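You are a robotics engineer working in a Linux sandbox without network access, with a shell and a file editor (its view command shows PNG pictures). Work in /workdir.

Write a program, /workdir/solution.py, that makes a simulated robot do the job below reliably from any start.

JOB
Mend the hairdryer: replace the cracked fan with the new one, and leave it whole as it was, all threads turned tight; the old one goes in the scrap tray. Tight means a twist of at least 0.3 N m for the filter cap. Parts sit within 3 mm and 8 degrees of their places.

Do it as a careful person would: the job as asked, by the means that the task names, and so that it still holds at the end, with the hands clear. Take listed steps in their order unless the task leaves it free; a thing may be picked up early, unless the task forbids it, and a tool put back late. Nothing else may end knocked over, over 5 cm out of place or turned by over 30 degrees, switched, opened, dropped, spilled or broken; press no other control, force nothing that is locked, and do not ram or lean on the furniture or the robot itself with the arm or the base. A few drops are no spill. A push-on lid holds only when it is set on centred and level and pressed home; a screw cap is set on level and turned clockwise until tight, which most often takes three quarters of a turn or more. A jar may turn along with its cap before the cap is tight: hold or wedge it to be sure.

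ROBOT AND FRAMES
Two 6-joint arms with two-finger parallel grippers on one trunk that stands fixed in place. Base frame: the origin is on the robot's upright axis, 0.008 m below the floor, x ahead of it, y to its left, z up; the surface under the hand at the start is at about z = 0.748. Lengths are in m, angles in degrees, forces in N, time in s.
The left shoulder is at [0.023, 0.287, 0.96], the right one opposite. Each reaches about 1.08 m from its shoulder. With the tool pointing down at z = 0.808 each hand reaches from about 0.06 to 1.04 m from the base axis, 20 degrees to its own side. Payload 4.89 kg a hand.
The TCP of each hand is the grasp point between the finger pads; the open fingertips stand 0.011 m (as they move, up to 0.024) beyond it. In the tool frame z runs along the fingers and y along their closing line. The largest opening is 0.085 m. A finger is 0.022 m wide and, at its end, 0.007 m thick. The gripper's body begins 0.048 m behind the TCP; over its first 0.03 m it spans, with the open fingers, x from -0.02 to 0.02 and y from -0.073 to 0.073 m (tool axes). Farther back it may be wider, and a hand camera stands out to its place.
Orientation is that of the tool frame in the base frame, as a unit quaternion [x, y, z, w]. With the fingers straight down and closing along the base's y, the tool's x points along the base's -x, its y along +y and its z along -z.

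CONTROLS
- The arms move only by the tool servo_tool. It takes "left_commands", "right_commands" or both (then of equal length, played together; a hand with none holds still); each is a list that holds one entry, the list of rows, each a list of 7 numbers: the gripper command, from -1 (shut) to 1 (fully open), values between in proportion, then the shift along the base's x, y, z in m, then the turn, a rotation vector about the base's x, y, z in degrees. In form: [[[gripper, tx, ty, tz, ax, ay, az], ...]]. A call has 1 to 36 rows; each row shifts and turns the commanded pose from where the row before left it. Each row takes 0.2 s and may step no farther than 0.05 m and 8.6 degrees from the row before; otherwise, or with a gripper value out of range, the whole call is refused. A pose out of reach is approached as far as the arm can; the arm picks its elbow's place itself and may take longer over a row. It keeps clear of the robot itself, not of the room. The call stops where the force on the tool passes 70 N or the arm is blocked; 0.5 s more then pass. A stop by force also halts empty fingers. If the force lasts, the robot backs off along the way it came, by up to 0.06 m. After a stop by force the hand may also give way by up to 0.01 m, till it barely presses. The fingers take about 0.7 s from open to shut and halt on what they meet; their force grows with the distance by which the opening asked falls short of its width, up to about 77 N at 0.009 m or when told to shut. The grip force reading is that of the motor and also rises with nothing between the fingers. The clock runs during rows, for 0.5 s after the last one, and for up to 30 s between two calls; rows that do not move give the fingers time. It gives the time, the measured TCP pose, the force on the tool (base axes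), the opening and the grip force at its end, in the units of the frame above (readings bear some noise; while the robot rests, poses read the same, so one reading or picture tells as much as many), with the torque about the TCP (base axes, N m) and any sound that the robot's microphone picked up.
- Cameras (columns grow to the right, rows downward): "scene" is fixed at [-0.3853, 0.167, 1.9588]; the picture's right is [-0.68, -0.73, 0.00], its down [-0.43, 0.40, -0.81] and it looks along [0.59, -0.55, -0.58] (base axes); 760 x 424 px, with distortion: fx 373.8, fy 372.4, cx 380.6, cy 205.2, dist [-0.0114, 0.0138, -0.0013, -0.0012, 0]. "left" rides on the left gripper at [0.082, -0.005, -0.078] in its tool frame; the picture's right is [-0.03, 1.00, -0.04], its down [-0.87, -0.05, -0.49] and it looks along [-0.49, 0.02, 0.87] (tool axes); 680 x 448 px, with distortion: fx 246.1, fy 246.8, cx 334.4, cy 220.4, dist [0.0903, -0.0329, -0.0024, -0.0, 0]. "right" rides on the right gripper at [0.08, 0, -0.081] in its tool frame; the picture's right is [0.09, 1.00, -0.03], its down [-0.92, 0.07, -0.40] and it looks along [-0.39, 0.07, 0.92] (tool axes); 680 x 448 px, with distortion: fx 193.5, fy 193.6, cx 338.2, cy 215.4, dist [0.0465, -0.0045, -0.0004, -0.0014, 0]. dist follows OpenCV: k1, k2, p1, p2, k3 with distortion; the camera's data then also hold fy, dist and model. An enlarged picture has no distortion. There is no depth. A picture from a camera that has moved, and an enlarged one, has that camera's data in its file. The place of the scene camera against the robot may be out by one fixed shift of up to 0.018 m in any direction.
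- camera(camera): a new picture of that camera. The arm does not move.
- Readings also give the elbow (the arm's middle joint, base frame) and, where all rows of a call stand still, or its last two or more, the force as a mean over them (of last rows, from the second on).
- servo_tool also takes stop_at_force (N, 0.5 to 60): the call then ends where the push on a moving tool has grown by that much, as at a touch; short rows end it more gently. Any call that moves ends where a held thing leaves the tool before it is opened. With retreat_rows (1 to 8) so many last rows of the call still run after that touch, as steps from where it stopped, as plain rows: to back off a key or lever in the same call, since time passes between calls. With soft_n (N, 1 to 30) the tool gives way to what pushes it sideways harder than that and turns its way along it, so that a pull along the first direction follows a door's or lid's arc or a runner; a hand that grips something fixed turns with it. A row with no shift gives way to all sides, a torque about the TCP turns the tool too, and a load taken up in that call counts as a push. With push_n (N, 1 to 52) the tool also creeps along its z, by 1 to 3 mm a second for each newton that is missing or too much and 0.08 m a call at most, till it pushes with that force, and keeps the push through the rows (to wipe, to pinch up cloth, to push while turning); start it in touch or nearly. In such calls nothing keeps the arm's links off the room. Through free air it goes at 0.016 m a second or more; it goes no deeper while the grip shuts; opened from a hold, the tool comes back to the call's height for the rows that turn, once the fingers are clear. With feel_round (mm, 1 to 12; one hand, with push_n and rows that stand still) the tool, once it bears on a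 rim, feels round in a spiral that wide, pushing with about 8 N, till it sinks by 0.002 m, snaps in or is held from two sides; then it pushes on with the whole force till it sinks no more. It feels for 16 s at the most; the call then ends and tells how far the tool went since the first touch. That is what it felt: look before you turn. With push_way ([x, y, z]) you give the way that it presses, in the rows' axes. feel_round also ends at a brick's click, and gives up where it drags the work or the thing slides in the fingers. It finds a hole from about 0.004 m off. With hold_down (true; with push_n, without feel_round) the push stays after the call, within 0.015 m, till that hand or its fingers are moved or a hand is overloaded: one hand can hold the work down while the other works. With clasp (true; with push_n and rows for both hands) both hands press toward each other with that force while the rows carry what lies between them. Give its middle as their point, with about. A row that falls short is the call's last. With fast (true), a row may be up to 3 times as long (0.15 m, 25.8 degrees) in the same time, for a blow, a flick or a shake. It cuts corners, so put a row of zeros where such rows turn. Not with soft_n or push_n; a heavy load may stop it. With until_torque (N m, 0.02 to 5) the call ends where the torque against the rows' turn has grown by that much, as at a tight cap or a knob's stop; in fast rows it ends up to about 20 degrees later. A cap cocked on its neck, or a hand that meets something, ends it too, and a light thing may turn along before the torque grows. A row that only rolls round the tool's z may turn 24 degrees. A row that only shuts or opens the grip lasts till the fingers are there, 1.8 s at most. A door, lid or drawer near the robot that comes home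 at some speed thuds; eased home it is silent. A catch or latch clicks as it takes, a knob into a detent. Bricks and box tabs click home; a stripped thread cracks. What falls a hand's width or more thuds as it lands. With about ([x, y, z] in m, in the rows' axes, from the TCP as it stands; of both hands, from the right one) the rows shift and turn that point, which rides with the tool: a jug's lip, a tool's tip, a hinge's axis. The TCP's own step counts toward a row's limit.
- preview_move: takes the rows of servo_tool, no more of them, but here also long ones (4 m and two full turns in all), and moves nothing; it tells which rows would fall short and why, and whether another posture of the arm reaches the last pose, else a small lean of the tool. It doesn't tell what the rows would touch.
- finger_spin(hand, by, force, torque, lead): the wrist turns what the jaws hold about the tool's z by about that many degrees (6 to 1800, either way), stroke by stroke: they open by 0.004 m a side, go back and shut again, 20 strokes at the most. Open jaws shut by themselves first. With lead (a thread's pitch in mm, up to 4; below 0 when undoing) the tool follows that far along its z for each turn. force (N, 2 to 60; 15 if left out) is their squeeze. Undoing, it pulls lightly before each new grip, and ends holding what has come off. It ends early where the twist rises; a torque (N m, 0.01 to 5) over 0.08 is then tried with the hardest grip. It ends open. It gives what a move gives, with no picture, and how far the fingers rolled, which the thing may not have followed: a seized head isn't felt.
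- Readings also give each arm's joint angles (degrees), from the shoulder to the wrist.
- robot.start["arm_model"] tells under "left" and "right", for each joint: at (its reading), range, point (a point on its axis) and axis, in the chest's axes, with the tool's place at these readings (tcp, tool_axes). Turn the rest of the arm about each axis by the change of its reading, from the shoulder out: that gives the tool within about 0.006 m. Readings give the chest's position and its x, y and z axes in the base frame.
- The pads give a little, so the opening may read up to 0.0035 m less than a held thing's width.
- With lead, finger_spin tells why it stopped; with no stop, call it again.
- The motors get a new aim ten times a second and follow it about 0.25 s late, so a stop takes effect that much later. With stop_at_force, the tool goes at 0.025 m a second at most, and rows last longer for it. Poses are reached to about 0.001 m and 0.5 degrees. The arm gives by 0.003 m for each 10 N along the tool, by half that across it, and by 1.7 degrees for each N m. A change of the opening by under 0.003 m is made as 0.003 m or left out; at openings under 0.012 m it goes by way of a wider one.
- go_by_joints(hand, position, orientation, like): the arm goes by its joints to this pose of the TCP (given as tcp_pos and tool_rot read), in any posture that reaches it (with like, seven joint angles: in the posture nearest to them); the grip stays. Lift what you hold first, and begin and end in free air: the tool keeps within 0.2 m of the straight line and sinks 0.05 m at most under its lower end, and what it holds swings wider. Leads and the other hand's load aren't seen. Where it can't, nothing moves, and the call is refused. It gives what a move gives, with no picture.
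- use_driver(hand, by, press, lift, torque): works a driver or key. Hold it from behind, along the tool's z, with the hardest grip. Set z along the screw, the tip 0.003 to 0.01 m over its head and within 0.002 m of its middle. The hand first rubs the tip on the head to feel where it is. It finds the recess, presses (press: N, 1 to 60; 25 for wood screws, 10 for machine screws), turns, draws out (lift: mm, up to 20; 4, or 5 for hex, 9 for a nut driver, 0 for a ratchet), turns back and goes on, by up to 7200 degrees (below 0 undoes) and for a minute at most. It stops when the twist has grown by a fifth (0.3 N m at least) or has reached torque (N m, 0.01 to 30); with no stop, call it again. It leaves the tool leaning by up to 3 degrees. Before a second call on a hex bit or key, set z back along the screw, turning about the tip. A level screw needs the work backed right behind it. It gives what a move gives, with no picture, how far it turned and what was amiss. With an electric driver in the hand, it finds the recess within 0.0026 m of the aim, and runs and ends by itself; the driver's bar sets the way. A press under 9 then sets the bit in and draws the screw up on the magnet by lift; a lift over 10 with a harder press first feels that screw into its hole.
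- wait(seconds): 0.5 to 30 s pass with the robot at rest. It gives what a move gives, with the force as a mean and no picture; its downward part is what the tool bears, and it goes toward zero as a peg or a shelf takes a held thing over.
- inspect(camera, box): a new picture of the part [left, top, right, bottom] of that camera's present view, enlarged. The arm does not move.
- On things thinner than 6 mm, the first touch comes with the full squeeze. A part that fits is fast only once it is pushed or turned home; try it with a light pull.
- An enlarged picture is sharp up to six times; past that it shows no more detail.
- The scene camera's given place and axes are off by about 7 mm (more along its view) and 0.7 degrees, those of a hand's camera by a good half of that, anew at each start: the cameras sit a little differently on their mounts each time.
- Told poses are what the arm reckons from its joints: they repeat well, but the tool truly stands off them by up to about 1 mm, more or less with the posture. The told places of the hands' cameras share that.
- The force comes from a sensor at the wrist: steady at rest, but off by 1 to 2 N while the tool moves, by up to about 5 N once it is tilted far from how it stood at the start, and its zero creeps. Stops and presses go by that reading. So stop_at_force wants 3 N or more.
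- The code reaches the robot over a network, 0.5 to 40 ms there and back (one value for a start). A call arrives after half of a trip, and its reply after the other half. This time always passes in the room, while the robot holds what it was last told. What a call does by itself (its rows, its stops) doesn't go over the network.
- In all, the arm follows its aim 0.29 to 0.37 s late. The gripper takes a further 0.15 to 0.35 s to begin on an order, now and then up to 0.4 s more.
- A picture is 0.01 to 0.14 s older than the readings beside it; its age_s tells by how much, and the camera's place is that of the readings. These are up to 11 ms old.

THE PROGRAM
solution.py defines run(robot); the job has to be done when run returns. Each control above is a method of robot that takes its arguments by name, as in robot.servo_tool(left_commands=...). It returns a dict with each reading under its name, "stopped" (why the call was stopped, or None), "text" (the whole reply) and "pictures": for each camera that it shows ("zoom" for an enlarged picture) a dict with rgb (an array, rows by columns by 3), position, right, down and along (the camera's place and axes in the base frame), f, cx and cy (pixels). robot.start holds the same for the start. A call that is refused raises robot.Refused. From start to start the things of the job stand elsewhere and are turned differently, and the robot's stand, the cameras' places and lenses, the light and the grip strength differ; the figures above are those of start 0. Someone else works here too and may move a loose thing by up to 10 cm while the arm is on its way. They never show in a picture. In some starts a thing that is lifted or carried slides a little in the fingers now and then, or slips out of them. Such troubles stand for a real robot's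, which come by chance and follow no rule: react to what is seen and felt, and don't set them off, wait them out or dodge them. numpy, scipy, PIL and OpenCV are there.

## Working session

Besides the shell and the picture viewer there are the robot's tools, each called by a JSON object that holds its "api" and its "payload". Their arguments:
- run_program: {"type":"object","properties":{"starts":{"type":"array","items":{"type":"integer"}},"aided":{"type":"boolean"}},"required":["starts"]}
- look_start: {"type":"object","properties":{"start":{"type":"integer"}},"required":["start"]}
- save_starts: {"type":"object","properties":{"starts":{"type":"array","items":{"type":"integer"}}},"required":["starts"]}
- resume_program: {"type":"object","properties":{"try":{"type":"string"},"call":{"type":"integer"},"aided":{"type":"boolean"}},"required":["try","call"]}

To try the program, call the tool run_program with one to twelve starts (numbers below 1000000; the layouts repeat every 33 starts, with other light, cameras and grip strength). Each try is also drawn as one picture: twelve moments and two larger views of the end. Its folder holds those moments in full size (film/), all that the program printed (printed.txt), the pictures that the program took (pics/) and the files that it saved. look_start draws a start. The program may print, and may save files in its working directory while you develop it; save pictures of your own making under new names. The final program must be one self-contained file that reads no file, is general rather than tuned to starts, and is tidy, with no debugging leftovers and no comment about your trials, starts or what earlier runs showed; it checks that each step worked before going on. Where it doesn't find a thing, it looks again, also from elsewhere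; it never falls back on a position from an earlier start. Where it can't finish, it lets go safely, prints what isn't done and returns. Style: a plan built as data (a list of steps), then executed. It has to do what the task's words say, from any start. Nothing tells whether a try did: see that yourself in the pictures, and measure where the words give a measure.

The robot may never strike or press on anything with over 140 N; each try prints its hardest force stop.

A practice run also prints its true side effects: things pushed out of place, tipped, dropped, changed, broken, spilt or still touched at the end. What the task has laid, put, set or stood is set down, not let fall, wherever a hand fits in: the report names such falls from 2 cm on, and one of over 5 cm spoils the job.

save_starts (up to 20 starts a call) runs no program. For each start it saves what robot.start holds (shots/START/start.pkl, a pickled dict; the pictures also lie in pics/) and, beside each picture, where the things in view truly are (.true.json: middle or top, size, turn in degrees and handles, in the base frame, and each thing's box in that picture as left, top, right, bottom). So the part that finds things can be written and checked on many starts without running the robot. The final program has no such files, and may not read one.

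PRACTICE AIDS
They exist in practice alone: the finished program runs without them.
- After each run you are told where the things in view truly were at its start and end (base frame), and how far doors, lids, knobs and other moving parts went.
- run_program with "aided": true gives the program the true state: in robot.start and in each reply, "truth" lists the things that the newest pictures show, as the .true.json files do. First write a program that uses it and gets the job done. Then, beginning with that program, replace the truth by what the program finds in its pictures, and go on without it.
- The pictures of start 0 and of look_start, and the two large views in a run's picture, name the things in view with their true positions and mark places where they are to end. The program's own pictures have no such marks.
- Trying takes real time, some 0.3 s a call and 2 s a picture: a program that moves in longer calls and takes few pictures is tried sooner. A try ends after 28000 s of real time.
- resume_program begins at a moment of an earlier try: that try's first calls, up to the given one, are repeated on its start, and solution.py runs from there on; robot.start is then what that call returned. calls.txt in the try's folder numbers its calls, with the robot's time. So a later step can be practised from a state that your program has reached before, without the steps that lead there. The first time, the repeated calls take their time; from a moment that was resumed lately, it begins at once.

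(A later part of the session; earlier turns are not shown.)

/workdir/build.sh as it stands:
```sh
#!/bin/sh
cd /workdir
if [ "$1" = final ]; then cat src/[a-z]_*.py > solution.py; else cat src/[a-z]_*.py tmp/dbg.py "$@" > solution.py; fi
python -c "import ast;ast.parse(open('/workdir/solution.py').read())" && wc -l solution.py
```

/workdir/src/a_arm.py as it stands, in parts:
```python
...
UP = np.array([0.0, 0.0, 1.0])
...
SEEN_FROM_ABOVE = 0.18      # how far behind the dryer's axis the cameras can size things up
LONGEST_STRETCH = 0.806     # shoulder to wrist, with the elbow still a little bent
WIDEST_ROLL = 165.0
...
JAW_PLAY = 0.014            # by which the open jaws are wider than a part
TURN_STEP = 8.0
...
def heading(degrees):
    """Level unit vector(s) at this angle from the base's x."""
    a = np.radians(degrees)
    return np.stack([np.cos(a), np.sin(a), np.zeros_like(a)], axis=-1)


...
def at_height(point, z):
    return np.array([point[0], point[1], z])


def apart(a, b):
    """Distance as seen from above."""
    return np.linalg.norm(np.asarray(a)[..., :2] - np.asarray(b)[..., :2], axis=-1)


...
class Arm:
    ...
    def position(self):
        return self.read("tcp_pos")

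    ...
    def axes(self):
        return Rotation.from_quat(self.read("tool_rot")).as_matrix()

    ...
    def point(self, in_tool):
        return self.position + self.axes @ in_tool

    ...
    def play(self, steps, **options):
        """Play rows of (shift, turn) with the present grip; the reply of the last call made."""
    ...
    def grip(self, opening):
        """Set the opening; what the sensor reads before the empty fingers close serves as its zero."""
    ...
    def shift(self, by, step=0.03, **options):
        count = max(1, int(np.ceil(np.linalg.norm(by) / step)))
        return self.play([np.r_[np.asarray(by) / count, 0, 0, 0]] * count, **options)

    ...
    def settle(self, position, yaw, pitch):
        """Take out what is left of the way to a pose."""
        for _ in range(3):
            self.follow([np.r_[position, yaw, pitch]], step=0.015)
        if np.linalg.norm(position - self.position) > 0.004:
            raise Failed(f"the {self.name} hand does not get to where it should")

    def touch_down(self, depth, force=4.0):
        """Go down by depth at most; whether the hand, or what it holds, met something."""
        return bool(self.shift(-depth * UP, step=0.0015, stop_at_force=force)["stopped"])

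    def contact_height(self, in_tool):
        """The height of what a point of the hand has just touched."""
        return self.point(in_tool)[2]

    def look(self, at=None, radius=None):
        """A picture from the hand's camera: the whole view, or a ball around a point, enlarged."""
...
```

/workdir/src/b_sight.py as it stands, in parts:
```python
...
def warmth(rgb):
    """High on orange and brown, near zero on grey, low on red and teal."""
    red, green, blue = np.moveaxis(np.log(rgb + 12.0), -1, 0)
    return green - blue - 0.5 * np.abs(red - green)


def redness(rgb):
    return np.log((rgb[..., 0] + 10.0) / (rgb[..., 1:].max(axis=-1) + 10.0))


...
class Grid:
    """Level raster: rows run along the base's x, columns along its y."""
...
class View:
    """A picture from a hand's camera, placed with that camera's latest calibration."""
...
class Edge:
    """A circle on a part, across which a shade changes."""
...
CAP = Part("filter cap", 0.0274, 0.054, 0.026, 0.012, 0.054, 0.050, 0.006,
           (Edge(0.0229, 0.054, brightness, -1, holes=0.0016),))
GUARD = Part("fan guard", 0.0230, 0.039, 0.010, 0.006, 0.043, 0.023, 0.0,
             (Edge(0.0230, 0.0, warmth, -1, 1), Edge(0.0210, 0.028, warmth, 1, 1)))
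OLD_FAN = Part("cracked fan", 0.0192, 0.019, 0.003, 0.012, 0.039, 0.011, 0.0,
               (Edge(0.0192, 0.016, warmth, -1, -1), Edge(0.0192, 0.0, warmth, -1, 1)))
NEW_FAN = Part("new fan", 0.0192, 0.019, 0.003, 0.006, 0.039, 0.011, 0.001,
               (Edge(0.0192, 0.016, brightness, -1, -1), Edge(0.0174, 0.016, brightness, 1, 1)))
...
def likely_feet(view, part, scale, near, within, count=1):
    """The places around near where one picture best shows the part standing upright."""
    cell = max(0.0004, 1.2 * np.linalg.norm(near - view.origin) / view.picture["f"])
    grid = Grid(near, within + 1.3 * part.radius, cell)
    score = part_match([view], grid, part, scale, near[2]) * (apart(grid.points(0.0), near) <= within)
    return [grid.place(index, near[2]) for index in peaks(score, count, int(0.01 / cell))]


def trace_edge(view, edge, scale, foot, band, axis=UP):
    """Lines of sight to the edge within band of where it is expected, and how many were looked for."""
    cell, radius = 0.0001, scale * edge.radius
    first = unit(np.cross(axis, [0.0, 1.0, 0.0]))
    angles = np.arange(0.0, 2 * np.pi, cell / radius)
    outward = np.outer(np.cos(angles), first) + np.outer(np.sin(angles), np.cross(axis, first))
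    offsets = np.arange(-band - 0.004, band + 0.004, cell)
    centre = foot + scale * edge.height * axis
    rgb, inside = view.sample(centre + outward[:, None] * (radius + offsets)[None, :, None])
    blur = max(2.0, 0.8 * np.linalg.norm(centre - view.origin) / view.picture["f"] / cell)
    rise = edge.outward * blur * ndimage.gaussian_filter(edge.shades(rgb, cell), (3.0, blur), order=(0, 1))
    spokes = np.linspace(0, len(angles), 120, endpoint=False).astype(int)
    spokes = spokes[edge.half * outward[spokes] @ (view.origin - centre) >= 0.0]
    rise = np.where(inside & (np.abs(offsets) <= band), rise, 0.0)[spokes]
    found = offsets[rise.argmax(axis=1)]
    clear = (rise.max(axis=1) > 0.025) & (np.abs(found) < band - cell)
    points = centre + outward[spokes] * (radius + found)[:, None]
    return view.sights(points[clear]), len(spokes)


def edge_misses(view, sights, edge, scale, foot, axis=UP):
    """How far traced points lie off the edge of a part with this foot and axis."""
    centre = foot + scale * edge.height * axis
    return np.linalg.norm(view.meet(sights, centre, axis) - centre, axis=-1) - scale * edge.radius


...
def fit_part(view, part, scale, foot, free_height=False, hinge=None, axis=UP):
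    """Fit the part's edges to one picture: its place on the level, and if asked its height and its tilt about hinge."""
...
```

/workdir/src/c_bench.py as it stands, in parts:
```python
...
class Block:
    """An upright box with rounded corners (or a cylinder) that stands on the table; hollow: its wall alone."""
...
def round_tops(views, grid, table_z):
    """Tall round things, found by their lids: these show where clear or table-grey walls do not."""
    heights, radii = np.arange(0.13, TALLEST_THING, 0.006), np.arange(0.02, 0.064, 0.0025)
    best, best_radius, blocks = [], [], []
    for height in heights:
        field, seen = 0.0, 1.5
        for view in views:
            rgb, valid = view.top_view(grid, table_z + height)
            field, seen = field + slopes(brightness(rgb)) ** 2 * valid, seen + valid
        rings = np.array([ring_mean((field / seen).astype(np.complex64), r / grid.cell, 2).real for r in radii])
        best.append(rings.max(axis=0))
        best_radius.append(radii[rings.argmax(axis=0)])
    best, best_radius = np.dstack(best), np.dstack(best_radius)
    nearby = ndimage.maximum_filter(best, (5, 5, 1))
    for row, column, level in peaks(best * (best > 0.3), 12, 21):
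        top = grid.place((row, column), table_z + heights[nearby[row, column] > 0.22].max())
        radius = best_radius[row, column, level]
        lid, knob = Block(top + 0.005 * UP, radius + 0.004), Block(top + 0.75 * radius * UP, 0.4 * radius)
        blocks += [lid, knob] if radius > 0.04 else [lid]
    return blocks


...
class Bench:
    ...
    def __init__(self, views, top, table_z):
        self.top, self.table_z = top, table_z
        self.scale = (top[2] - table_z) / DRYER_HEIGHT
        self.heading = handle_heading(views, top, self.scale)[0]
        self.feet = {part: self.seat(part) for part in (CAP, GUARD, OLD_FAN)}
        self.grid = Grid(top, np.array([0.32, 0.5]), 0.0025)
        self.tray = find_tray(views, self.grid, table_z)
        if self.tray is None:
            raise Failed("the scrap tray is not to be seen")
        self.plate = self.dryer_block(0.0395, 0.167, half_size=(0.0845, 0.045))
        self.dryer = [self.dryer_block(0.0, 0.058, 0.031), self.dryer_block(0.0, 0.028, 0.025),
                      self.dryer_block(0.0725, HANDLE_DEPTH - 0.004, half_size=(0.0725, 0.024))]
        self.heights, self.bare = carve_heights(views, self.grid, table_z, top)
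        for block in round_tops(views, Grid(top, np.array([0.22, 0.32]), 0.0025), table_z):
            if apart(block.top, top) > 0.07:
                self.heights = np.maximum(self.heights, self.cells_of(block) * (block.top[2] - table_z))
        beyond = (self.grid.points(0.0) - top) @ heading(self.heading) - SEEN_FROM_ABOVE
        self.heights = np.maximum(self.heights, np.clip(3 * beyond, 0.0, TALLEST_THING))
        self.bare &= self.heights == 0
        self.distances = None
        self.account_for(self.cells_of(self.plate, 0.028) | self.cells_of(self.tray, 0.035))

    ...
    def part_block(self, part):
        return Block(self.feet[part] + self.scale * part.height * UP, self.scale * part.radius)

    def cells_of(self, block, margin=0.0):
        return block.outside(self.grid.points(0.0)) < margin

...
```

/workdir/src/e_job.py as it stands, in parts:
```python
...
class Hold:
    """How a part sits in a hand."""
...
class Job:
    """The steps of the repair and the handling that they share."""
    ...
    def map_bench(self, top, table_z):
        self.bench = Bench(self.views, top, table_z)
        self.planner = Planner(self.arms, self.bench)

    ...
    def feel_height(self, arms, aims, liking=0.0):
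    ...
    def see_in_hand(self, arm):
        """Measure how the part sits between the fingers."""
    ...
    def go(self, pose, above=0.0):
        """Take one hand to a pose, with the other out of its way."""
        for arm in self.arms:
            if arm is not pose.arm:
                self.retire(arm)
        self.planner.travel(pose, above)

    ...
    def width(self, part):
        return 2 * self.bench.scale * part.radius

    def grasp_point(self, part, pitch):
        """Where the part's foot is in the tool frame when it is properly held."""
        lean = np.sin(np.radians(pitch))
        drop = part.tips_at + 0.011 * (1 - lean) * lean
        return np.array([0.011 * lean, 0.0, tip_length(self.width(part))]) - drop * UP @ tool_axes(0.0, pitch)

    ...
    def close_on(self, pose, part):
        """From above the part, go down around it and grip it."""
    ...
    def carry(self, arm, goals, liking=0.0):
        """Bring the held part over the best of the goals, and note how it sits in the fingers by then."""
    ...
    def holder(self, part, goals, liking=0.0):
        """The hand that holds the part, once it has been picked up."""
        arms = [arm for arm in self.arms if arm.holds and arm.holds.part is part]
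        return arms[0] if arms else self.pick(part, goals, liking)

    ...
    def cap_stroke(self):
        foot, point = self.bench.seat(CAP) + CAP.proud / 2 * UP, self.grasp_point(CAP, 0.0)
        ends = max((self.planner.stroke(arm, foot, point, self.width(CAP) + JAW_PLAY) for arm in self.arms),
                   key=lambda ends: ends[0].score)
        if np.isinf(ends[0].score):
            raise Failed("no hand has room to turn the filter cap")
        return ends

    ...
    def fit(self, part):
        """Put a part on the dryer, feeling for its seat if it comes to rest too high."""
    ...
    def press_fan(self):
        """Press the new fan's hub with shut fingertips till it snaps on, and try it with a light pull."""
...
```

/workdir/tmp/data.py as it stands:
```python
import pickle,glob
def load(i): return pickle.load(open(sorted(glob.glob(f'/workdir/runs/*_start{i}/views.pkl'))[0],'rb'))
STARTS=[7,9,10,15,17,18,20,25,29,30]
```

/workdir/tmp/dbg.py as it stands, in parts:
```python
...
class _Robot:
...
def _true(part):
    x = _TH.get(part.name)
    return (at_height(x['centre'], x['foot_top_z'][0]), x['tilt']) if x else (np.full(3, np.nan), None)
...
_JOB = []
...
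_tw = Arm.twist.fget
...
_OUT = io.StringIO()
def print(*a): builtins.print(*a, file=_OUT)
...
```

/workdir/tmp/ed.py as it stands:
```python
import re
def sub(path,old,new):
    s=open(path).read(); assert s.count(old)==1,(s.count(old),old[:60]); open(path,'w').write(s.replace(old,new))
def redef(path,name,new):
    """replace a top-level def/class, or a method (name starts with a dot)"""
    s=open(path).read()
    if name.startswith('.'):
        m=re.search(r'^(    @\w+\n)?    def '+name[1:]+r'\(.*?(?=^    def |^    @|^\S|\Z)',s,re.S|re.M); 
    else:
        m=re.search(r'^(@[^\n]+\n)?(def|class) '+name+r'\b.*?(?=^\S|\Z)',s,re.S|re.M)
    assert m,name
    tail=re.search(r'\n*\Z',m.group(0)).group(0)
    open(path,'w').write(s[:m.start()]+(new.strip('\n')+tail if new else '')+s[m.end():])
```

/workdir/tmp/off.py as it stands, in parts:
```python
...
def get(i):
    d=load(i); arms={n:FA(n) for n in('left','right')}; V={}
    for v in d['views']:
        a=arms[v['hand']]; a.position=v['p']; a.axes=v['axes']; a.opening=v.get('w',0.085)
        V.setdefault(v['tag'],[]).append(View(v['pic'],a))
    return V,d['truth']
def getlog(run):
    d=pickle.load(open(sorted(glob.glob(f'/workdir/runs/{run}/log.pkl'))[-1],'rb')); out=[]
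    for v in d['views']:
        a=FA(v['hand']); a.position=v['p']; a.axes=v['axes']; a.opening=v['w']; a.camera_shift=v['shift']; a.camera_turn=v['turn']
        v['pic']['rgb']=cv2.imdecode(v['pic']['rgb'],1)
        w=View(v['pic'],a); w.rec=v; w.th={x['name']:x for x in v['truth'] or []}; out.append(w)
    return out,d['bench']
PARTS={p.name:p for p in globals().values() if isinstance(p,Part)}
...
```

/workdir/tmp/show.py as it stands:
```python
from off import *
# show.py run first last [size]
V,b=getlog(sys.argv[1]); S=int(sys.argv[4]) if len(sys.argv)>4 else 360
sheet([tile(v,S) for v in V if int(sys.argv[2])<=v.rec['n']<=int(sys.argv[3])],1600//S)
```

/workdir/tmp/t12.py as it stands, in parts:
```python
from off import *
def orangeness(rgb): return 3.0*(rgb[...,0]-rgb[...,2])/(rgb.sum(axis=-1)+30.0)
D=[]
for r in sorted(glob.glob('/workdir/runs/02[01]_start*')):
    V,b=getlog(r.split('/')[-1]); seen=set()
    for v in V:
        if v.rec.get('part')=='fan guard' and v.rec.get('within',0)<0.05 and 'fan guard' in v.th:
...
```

View /workdir/tmp/a.png

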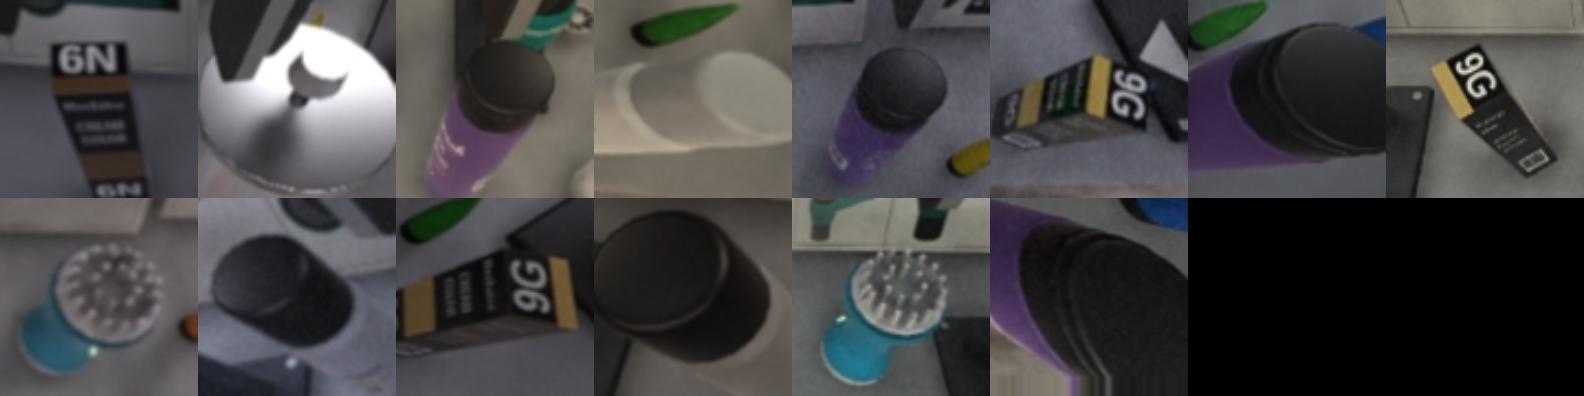

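```bash
cd /workdir/tmp; python - <<'E'
from ed import *
b='../src/b_sight.py'
sub(b,'''def redness(rgb):''','''def orangeness(rgb):
    return 3.0 * (rgb[..., 0] - rgb[..., 2]) / (rgb.sum(axis=-1) + 30.0)


def redness(rgb):''')
sub(b,'"""High on orange and brown, near zero on grey, low on red and teal."""','"""High on brown, near zero on grey, low on red and teal."""')
sub(b,'''(Edge(0.0230, 0.0, warmth, -1, 1), Edge(0.0210, 0.028, warmth, 1, 1)))''','''(Edge(0.0231, 0.0, orangeness, -1, 1), Edge(0.0211, 0.028, orangeness, 1, 1),
              Edge(0.0045, 0.039, brightness, 1, -1)))''')
sub(b,'''(view.origin - centre) >= 0.0]''','''(view.origin - centre) >= max(edge.half, 0) * radius]''')
c='../src/c_bench.py'
sub(c,'''heights[nearby[row, column] > 0.22].max())''','''heights[nearby[row, column] > 0.68 * best[row, column, level]].max())''')
sub(c,'''Block(top + 0.005 * UP, radius + 0.004), Block(top + 0.75 * radius * UP, 0.4 * radius)''','''Block(top, radius + 0.004), Block(top + 0.7 * radius * UP, 0.4 * radius)''')
sub(c,'''        for block in round_tops(views, Grid(top, np.array([0.22, 0.32]), 0.0025), table_z):
            if apart(block.top, top) > 0.07:
                self.heights = np.maximum(self.heights, self.cells_of(block) * (block.top[2] - table_z))
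''','''        for block in round_tops(views, Grid(top, np.array([0.22, 0.32]), 0.0025), table_z):
            if apart(block.top, top) > 0.07:
                over_lid = self.cells_of(block, 0.03) & (self.heights > block.top[2] - table_z)
                self.heights[over_lid | self.cells_of(block)] = block.top[2] - table_z
''')
sub('../src/a_arm.py','LONGEST_STRETCH = 0.806 ','LONGEST_STRETCH = 0.812 ')
E
cat > t16.py <<'E'
from off import *
R={}
for r in sorted(glob.glob('/workdir/runs/%s_start*'%sys.argv[1])):
    V,b=getlog(r.split('/')[-1]); seen=set()
    for v in V:
        n=v.rec.get('part')
        if n in v.th and v.rec.get('within',0)<0.05:
            k=tuple(np.round(v.tcp,2))
            if k in seen: continue
            seen.add(k); t=v.th[n]; f=at_height(t['centre'],t['foot_top_z'][0]); P=PARTS[n]; s=b['scale']; hand=v.rec['tag']=='see_in_hand'
            if t['tilt']>3: continue
            fits=[fit_part(v,P,s,g,free_height=hand,hinge=v.tool[:,1] if hand else None) for g in likely_feet(v,P,s,f,0.01)]
            if not fits: print('none',r,v.rec['n']); continue
            F=fits[0]; R.setdefault((n,hand),[]).append(np.r_[(F.foot-f)@v.tool*1e3,F.tilt,F.match])
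for k,a in R.items():
    a=np.array(a); print(k,len(a),'mean',a.mean(0),'sd',a.std(0),'max',np.abs(a).max(0)[:4],'min match %.2f'%a[:,4].min())
E
python t16.py '02[01]'; cat e10.py | head -40
```

```text
('filter cap', True) 14 mean [ 0.19  0.13 -0.35  0.43  0.99] sd [0.62 0.43 0.27 0.41 0.02] max [1.16 0.92 0.87 1.48] min match 0.91
('filter cap', False) 13 mean [ 0.12 -0.12  0.    0.    1.  ] sd [0.61 0.3  0.   0.   0.  ] max [1.05 0.58 0.01 0.  ] min match 0.99
('fan guard', False) 24 mean [-0.04  0.14  0.    0.    0.85] sd [0.41 0.35 0.   0.   0.12] max [0.94 0.85 0.   0.  ] min match 0.69
('fan guard', True) 13 mean [ 0.02 -0.03 -0.19  0.34  0.97] sd [0.35 0.35 0.36 0.26 0.03] max [0.73 0.85 0.74 0.89] min match 0.92
('cracked fan', True) 6 mean [-0.69 -0.15  1.02  1.93  0.78] sd [0.42 0.22 0.94 1.33 0.15] max [1.24 0.58 2.37 4.34] min match 0.54
('new fan', False) 9 mean [-0.13 -0.15 -0.07  0.    0.96] sd [0.6  0.36 0.25 0.   0.09] max [1.33 0.65 0.78 0.  ] min match 0.70
('new fan', True) 4 mean [-0.53 -0.02  0.57  0.55  0.82] sd [0.35 0.16 0.48 0.35 0.09] max [0.99 0.28 1.2  0.9 ] min match 0.68
('cracked fan', False) 1 mean [-0.51 -0.57  0.19  0.    1.  ] sd [0. 0. 0. 0. 0.] max [0.51 0.57 0.19 0.  ] min match 1.00

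def run(robot):
    job=Job(robot); L,a=job.arms
    th={t['name']:t for t in robot.start['truth']}; c=at_height(th['filter cap']['centre'],th['filter cap']['foot_top_z'][1])
    L.follow([L.rest]); a.grip(0.0)
    p=80
    def tcp(da,dc,h):
        w1=c.copy()
        for _ in range(8):
            pan=a.bearing(w1); w1=c-da*heading(pan)-dc*heading(pan+90)+h*UP
        ax=tool_axes(pan,p); w2=w1+0.134*heading(pan+90); link=unit(np.cross(ax[:,2],heading(pan+90)))
        return np.r_[w2+0.1*link+0.242*ax[:,2],pan,p]
    a.follow([np.r_[0.7,-0.25,1.25,10,40]]); a.follow([tcp(0,0,0.2)])
    print(a.read('joint angles'),a.read('elbow'),a.balls[19:21])
    for da,dc in [(0,0),(0,-.05),(0,-.08),(0,.05),(0,.09),(0,.134),(0,.19),(.05,0),(.08,0),(-.06,0),(-.06,.06),(-.06,-.06),(-.06,.134)]:
        a.follow([tcp(da,dc,0.12)])
        for h in np.arange(0.10,0.015,-0.002):
            q=tcp(da,dc,h); r=a.shift(q[:3]-a.position)
            k=[x for x in r if 'leant' in x]
            if k or r['stopped']: break
        print(da,dc,'%.3f'%h,k,r['stopped'])
        a.follow([tcp(da,dc,0.12)])
```

```bash
cd /workdir/tmp; cat > res.py <<'E'


def restore(robot, run):
    """rebuild the Job of an earlier try from its log"""
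    robot = _Robot(robot); d = pickle.load(open(f'/workdir/runs/{run}/log.pkl', 'rb'))
    st = pickle.load(open('/workdir/shots/0/start.pkl', 'rb'))
    robot.start.setdefault('arm_model', st['arm_model'])
    robot.start['pictures'] = {n: robot.camera(camera=n)['pictures'][n] for n in ('left', 'right')}
    job = Job(robot); arms = {a.name: a for a in job.arms}
    for v in d['views']:
        a = arms[v['hand']]; a.camera_shift, a.camera_turn = v['shift'], v['turn']
        if v['tag'] == 'survey' and len(job.views) < 12:
            v['pic']['rgb'] = cv2.imdecode(v['pic']['rgb'], 1); w = View(v['pic'], a); w.tcp, w.tool, w.opening = v['p'], v['axes'], v['w']; job.views.append(w)
        for x in v['truth'] or []: _TH.setdefault(x['name'], x)
    job.map_bench(d['bench']['top'], d['bench']['table_z'])
    for a in job.arms: a.asked_opening = a.opening
    for p in (CAP, GUARD, OLD_FAN, NEW_FAN): job.bench.feet[p] = _true(p)[0]
    return job
def experiment(f):
    def run(robot):
        try: f(robot)
        except Exception: print(traceback.format_exc()[-900:])
        open('log.txt', 'w').write(_OUT.getvalue())
        for v in _LOG: v['pic']['rgb'] = cv2.imencode('.png', np.asarray(v['pic']['rgb']))[1]
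        b = _JOB[0].bench
        pickle.dump(dict(views=_LOG, bench=dict(top=b.top, table_z=b.table_z, scale=b.scale, heading=b.heading)), open('log.pkl', 'wb'))
    return run
E
cat > e11.py <<'E'
@experiment
def run(robot):
    job=restore(robot,'021_start5'); B=job.bench; a=job.arms[0]
    B.feet.pop(NEW_FAN); a.asked_opening=job.width(NEW_FAN)-NEW_FAN.squeeze
    a.holds=Hold(NEW_FAN,job.grasp_point(NEW_FAN,0),0.0,a.opening); job.see_in_hand(a)
    def views(at):
        p=a.position.copy()
        for d,z in ((0.03,0.015),(0.045,0.03)):
            a.settle(p+z*UP,a.yaw,0); a.settle(p+d*heading(a.yaw)+z*UP,a.yaw,0); a.look(at,0.035)
        a.settle(p+0.03*UP,a.yaw,0); a.settle(p,a.yaw,0)
    def pecks(part,offs,up):
        seat=B.seat(part); yaw=a.yaw
        for o in offs:
            a.settle(seat+np.r_[o,0]*1e-3+up*UP-a.axes@a.holds.foot,yaw,0)
            e=a.point(a.holds.foot)-seat; a.touch_down(up+.004,3.0); h=a.contact_height(a.holds.foot)-seat[2]
            print(part.name,o,e*1e3,'h %.1f'%(h*1e3),a.force,_TH['cordless hairdryer']['centre'],_TH['cordless hairdryer']['tilt'],(_true(part)[0]-seat)*1e3)
            a.shift((up-h)*UP,step=0.005)
    views(B.seat(NEW_FAN))
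    pecks(NEW_FAN,[(0,0),(.5,0),(1,0),(1.5,0),(-.5,0),(-1,0),(-1.5,0),(0,.5),(0,1),(0,1.5),(0,-.5),(0,-1),(0,-1.5)],0.014)
    job.fit(NEW_FAN); job.press_fan()
    a=job.holder(GUARD,B.seat(GUARD)); job.carry(a,B.seat(GUARD))
    views(B.seat(NEW_FAN)+0.01*UP)
    pecks(GUARD,[(0,0),(.7,0),(1.4,0),(2.1,0),(-.7,0),(-1.4,0),(-2.1,0),(0,.7),(0,1.4),(0,2.1),(0,-.7),(0,-1.4),(0,-2.1)],0.028)
    job.fit(GUARD)
    top=B.part_block(GUARD).top
    for _ in range(2): print('filter top', (job.feel_height([a],top)-top[2])*1e3)
    a=job.holder(CAP,B.seat(CAP)); job.carry(a,B.seat(CAP))
    views(B.seat(GUARD)+0.02*UP)
    pecks(CAP,[(0,0),(1,0),(2,0),(3,0),(-1,0),(-2,0),(-3,0),(0,1),(0,2),(0,-1),(0,-2)],0.02)
    job.fit(CAP)
E
cd ..; ./build.sh tmp/res.py tmp/e11.py; sed -n '361,363p' runs/021_start5/calls.txt | cut -c1-200
```

```text
1432 solution.py
361 518.2 s servo_tool
362 518.3 s inspect
363 519.3 s servo_tool
```

{"api": "resume_program", "payload": {"try": "021_start5", "call": 361, "aided": true}}

```text
start 5: the program ran to its end; ended at 912 s after 302 calls; force stops 0; side effects: dryer cap is still touched; picture: runs/024_start5/film.png
truly, at the start (base frame, m): new fan middle [0.687, -0.166, 0.739], turned 54.0 degrees; filter cap middle [0.737, -0.082, 0.882], turned -90.0 degrees; scrap tray inside top [0.768, 0.082, 0.734], turned -99.0 degrees; green hair spike middle [0.743, -0.293, 0.774], turned -110.0 degrees; scalp massager middle [0.82, -0.222, 0.809], turned -23.0 degrees; blue hair spike middle [0.734, -0.415, 0.779], turned -72.0 degrees; cordless hairdryer middle [0.795, -0.081, 0.81], turned -90.0 degrees; display head middle [0.747, -0.589, 0.847], turned -72.0 degrees
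truly, at the end (base frame, m): fan guard middle [0.738, -0.082, 0.883], turned -88.0 degrees; lint filter middle [0.738, -0.083, 0.9], turned -88.0 degrees; new fan middle [0.737, -0.081, 0.879], turned 61.0 degrees; filter cap middle [0.769, -0.106, 0.97], turned 36.0 degrees; cracked fan middle [0.768, 0.079, 0.743], turned -70.0 degrees; scrap tray inside top [0.768, 0.082, 0.734], turned -99.0 degrees; cordless hairdryer middle [0.795, -0.081, 0.81], turned -90.0 degrees; scalp massager middle [0.82, -0.222, 0.809], turned -23.0 degrees; green hair spike middle [0.743, -0.293, 0.774], turned -110.0 degrees; dryer leaflet middle [1.03, -0.095, 0.867], turned -89.0 degrees; scrap tray middle [0.768, 0.082, 0.744], turned -99.0 degrees; orange hair spike middle [0.836, -0.352, 0.768], turned -135.0 degrees; blue hair spike middle [0.734, -0.415, 0.779], turned -72.0 degrees; yellow hair spike middle [0.857, -0.411, 0.782], turned -112.0 degrees
```

```bash
cd /workdir; ls runs | tail -3; grep -v "travel\|MOVED" runs/024_start5/log.txt | cut -c1-190; cd tmp; python show.py 024_start5 0 1000 400
```

```text
021_start9
022_start8
024_start5
    bench [737.1 -82.  908.7] table 729.9 scale 1.005 heading -0.5 ([0.627, -0.011, 0.757], [0.73, 0.784]) [0.888, 0.908] [(array([1. , 3.2, 1.5]), array([ 0.4,  0.2, -0. ])), (array([-2. , 
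    #3 in hand new fan match 0.87 tilt 0.1 y -0.2 change [-0.5 -0.   0.6] vs truth [ 0.5  0.8 -0.2] 1
new fan (0, 0) [-0.   0.1 13.9] h 0.9 [0.2 1.4 1. ] [0.795, -0.081, 0.81] 0 [-0.1 -0.   0.5]
new fan (0.5, 0) [ 0.4  0.2 13.4] h 0.6 [0.6 1.3 0.4] [0.795, -0.081, 0.81] 0 [-0.1 -0.   0.5]
new fan (1, 0) [ 1.5 -0.4 13.9] h 8.2 [-0.5  0.4 -0.8] [0.795, -0.081, 0.81] 0 [-0.1 -1.   8.5]
new fan (1.5, 0) [ 1.3  0.  14.1] h 0.8 [-0.5  0.8  0.5] [0.795, -0.081, 0.81] 0 [-0.1 -1.   1.5]
new fan (-0.5, 0) [-0.9  0.1 13.9] h 9.5 [-0.3  0.5  0.4] [0.795, -0.081, 0.81] 0 [-2.1 -0.   9.5]
new fan (-1, 0) [-1.  -0.  13.7] h 9.6 [-0.1  0.5  0.4] [0.795, -0.081, 0.81] 0 [-2.1 -0.  10.5]
new fan (-1.5, 0) [-1.3 -0.  13.4] h 9.7 [-0.4  0.7  0.5] [0.795, -0.081, 0.81] 0 [-2.1 -0.   9.5]
new fan (0, 0.5) [ 0.5  0.3 13.9] h 0.5 [0.4 0.1 1.3] [0.795, -0.081, 0.81] 0 [-0.1 -0.   0.5]
new fan (0, 1) [ 0.2  0.9 14. ] h 0.6 [0.  0.6 1. ] [0.795, -0.082, 0.81] 0 [-0.1 -0.   0.5]
new fan (0, 1.5) [ 0.7  2.1 13. ] h 8.2 [ 0.1 -0.1 -0.2] [0.795, -0.082, 0.81] 0 [-0.1  1.   8.5]
new fan (0, -0.5) [-0.  -0.8 14.5] h 9.5 [-0.3  0.5  1. ] [0.795, -0.082, 0.81] 0 [-1.1 -1.   9.5]
new fan (0, -1) [-0.  -0.9 14.4] h 9.4 [-0.7  0.4  0.8] [0.795, -0.082, 0.81] 0 [-1.1 -1.   9.5]
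new fan (0, -1.5) [ 0.2 -1.6 14.1] h 9.6 [0.  0.6 0.8] [0.795, -0.082, 0.81] 0 [-0.1 -2.  10.5]
    #85 in hand new fan match 0.88 tilt 0.3 y -0.2 change [ 0.3  0.  -0. ] vs truth [ 0.6  0.6 -0.6] 0
    #89 lower 0.3 [0.3 0.8 1.5]
    #92 locate left new fan 0.01 ('vs guess', array([ 0.3, -0.2,  0. ]), 'vs truth', array([ 0.4, -0.2, -0.5]))
      #106 servo_tool {'push_n': 20} None {'heard': 'snap'} [-4.4, -2.0, 20.7] [0.01, 0.07, 0.01]
    #119 close new fan w 38.3 of 38.6 40.6 [ 0.2 -0.6  2.5]
    #122 fast True
    #136 locate left fan guard 0.025 ('vs guess', array([0.2, 0.2, 0. ]), 'vs truth', array([0.2, 0.2, 0. ]))
    #142 close fan guard w 45.5 of 46.2 32.2 [0.  0.2 2.8]
    #149 in hand fan guard match 0.95 tilt 0.3 y -0.4 change [ 0.8  0.  -0.7] vs truth [-0.2  0.7  0.9] 0
fan guard (0, 0) [-0.9  0.5 28. ] h 0.9 [-0.2  1.6  1.1] [0.795, -0.081, 0.81] 0 [-0.1 -0.   0.5]
fan guard (0.7, 0) [ 0.4 -0.1 27.7] h 1.0 [-0.6  0.3  1.5] [0.795, -0.081, 0.81] 0 [-0.1 -0.   0.5]
fan guard (1.4, 0) [ 1.5  0.  27.3] h 3.7 [-0.1  0.8  0. ] [0.795, -0.081, 0.81] 0 [ 0.9 -0.   2.5]
fan guard (2.1, 0) [ 2.  -0.7 27.9] h 20.4 [-0.4  0.9  0.5] [0.795, -0.081, 0.81] 0 [ 1.9 -1.  19.5]
fan guard (-0.7, 0) [-0.5  0.8 29. ] h 1.1 [-0.3  1.7  0.9] [0.795, -0.081, 0.81] 0 [-0.1 -0.   0.5]
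fan guard (-1.4, 0) [-1.4  0.1 28. ] h 3.7 [-0.2  0.8  1.1] [0.795, -0.081, 0.81] 0 [-1.1 -0.   2.5]
fan guard (-2.1, 0) [-2.5 -0.7 28.4] h 20.8 [-0.6  1.   0.6] [0.795, -0.081, 0.81] 0 [-2.1 -1.  19.5]
fan guard (0, 0.7) [-0.7  0.7 27.9] h 1.1 [-0.4  1.1  0.8] [0.795, -0.081, 0.81] 0 [-0.1 -0.   0.5]
fan guard (0, 1.4) [ 0.2  1.  28.3] h 1.0 [-0.5  0.9  1.3] [0.795, -0.081, 0.81] 0 [-0.1  1.   0.5]
fan guard (0, 2.1) [ 0.4  1.7 28.4] h 1.0 [-0.2  0.8  1. ] [0.795, -0.081, 0.81] 0 [0.9 2.  0.5]
fan guard (0, -0.7) [ 0.  -0.6 27.3] h 3.6 [0.  1.  0.8] [0.795, -0.081, 0.81] 0 [-0.1 -1.   2.5]
fan guard (0, -1.4) [-0.2 -0.7 27.7] h 3.7 [-0.3  1.1  1. ] [0.795, -0.081, 0.81] 0 [-0.1 -1.   2.5]
fan guard (0, -2.1) [ 0.  -2.6 28.7] h 20.8 [-0.3  0.9  1.2] [0.795, -0.081, 0.81] 0 [ 0.9 -3.  19.5]
    #240 in hand fan guard match 0.95 tilt 0.8 y -0.3 change [ 0.2  0.  -0.1] vs truth [-0.1  0.8  1.4] 0
    #244 lower 1.1 [-0.6  1.   1. ]
    #247 locate left fan guard 0.01 ('vs guess', array([ 0.9, -1.4,  0. ]), 'vs truth', array([ 0.1, -0.4, -0.5]))
filter top 0.31685101109035774
filter top 0.41685088679266347
    #270 locate left filter cap 0.025 ('vs guess', array([ 0. , -0.4,  0. ]), 'vs truth', array([ 0. , -0.4,  0. ]))
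    #279 close filter cap w 54.4 of 55.0 51.4 [ 0.3 -0.4  0.3]
    #286 in hand filter cap match 1.00 tilt 0.2 y 0.1 change [ 0.1  0.  -0. ] vs truth [-0.1 -0.1 -0.1] 0
Traceback (most recent call last):
  File "solution.py", line 1396, in run
    try: f(robot)
         ~^^^^^^^
  File "solution.py", line 1430, in run
    views(B.seat(GUARD)+0.02*UP)
    ~~~~~^^^^^^^^^^^^^^^^^^^^^^^
  File "solution.py", line 1411, in views
    a.settle(p+z*UP,a.yaw,0); a.settle(p+d*heading(a.yaw)+z*UP,a.yaw,0); a.look(at,0.035)
                              ~~~~~~~~^^^^^^^^^^^^^^^^^^^^^^^^^^^^^^^^^
  File "solution.py", line 238, in settle
    raise Failed(f"the {self.name} hand does not get to where it should")
<run_path>.Failed: the left hand does not get to where it should
```

View /workdir/tmp/a.png

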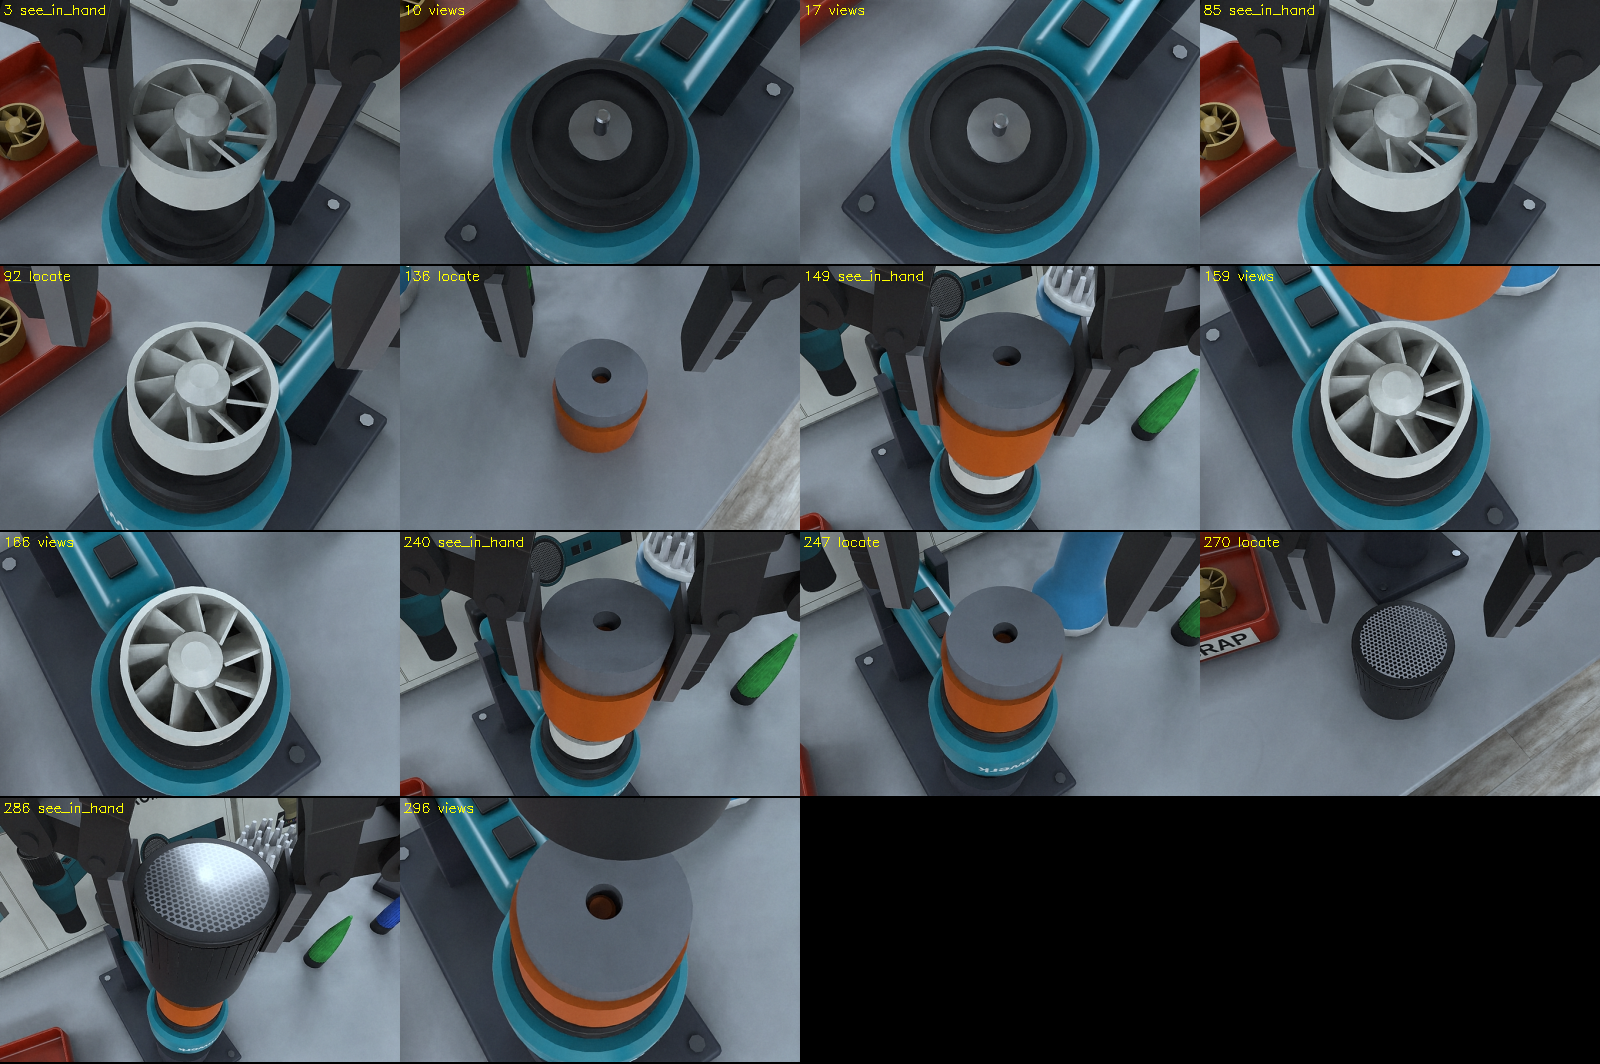

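```bash
cd /workdir/tmp; cat > e12.py <<'E'
@experiment
def run(robot):
    job=restore(robot,'021_start5'); B=job.bench; a=job.arms[0]
    B.feet.pop(CAP); a.asked_opening=job.width(CAP)-CAP.squeeze
    a.holds=Hold(CAP,job.grasp_point(CAP,0),0.0,a.opening); job.see_in_hand(a)
    def pecks(part,offs,up):
        seat=B.seat(part); yaw=a.yaw
        for o in offs:
            a.settle(seat+np.r_[o,0]*1e-3+up*UP-a.axes@a.holds.foot,yaw,0)
            e=a.point(a.holds.foot)-seat; a.touch_down(up+.004,3.0); h=a.contact_height(a.holds.foot)-seat[2]
            print(part.name,o,e*1e3,'h %.1f'%(h*1e3),a.force,_TH['cordless hairdryer']['centre'],_TH['cordless hairdryer']['tilt'],(_true(part)[0]-seat)*1e3)
            a.shift((up-h)*UP,step=0.005)
    pecks(CAP,[(0,0),(1,0),(2,0),(3,0),(-1,0),(-2,0),(0,1),(0,2),(0,-1),(0,-2)],0.056)
    job.fit(CAP)
    end, start = job.cap_stroke(); arm, rows = start.arm, round((start.yaw - end.yaw) / TURN_STEP)
    job.go(start, above=0.04)
    def note(): return '%.1f:%.2f/%d/%d'%(arm.yaw,_tw(arm),_TH['filter cap']['turn'],_TH['cordless hairdryer']['turn'])
    print(_TH['filter cap'])
    for _ in range(12):
        job.close_on(start, CAP)
        seated = arm.play([[0, 0, 0, 0, 0, -TURN_STEP / 3]] * 3 * rows, push_n=4, until_torque=0.12)["stopped"]
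        print(note(),_true(CAP)[0]*1e3,arm.position*1e3)
        if seated: break
        arm.holds=None; arm.grip(job.width(CAP) + JAW_PLAY)
    s=[]
    for _ in range(70):
        arm.play([[0, 0, 0, 0, 0, -0.7]] + [np.zeros(6)] * 2); s.append(note())
        if _tw(arm)>1.3: break
    print(' '.join(s)); s=[]
    arm.holds=None; arm.grip(job.width(CAP) + JAW_PLAY); arm.grip(job.width(CAP)-CAP.squeeze); print(note(),_true(CAP)[0]*1e3)
    for _ in range(40):
        arm.play([[0, 0, 0, 0, 0, 0.7]] + [np.zeros(6)] * 2); s.append(note())
    print(' '.join(s))
E
python - <<'E'
import sys; sys.path.insert(0,'/workdir/tmp')
from off import *
V,b=getlog('024_start5'); print(V[1].th['cordless hairdryer'])
for v in V[1:3]:
    for z in (0.0385,):
        e=Edge(0.008,0.0,brightness,-1); f=b['top']-b['scale']*z*UP; P=replace(NEW_FAN,edges=(e,)); F=fit_part(v,P,b['scale'],f)
        s,_=trace_edge(v,e,b['scale'],F.foot,0.002); print((F.foot-f)*1e3,F.match,np.percentile(edge_misses(v,s,e,b['scale'],F.foot)*1e3,[10,50,90]))
E
cd ..; ./build.sh tmp/res.py tmp/e12.py
```

```text
{'name': 'cordless hairdryer', 'centre': [0.795, -0.081, 0.81], 'size': [0.062, 0.178, 0.138], 'yaw': -89.0, 'tilt': 0, 'foot_top_z': [0.741, 0.88]}
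[-0.39  0.24  0.  ] 0.5166666666666667 [-0.01  0.35  0.81]
[0.16 0.08 0.  ] 0.5083333333333333 [-0.    0.39  0.71]
1435 solution.py
```

```bash
cd /workdir; sed -i "s/\['turn'\]/['yaw']/g" tmp/e12.py; ./build.sh tmp/res.py tmp/e12.py
```

```text
1435 solution.py
```

{"api": "resume_program", "payload": {"try": "021_start5", "call": 473, "aided": true}}

```text
start 5: the program ran to its end; ended at 1161 s after 226 calls; force stops 0; side effects: dryer cap is still touched; dryer cap was turned back after it was tightened; picture: runs/025_start5/film.png
truly, at the start (base frame, m): new fan middle [0.687, -0.166, 0.739], turned 54.0 degrees; filter cap middle [0.737, -0.082, 0.882], turned -90.0 degrees; scrap tray inside top [0.768, 0.082, 0.734], turned -99.0 degrees; green hair spike middle [0.743, -0.293, 0.774], turned -110.0 degrees; scalp massager middle [0.82, -0.222, 0.809], turned -23.0 degrees; blue hair spike middle [0.734, -0.415, 0.779], turned -72.0 degrees; cordless hairdryer middle [0.795, -0.081, 0.81], turned -90.0 degrees; display head middle [0.747, -0.589, 0.847], turned -72.0 degrees
truly, at the end (base frame, m): fan guard middle [0.738, -0.082, 0.883], turned -89.0 degrees; lint filter middle [0.738, -0.082, 0.9], turned -84.0 degrees; filter cap middle [0.737, -0.082, 0.882], turned -40.0 degrees; cracked fan middle [0.768, 0.079, 0.743], turned -70.0 degrees; scrap tray inside top [0.768, 0.082, 0.734], turned -99.0 degrees; cordless hairdryer middle [0.794, -0.081, 0.81], turned -89.0 degrees; scalp massager middle [0.82, -0.222, 0.809], turned -23.0 degrees; scrap tray middle [0.768, 0.082, 0.744], turned -99.0 degrees; green hair spike middle [0.743, -0.293, 0.774], turned -110.0 degrees; dryer leaflet middle [1.03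, -0.095, 0.867], turned -89.0 degrees; orange hair spike middle [0.836, -0.352, 0.768], turned -135.0 degrees; blue hair spike middle [0.734, -0.415, 0.779], turned -72.0 degrees; yellow hair spike middle [0.857, -0.411, 0.782], turned -112.0 degrees
```

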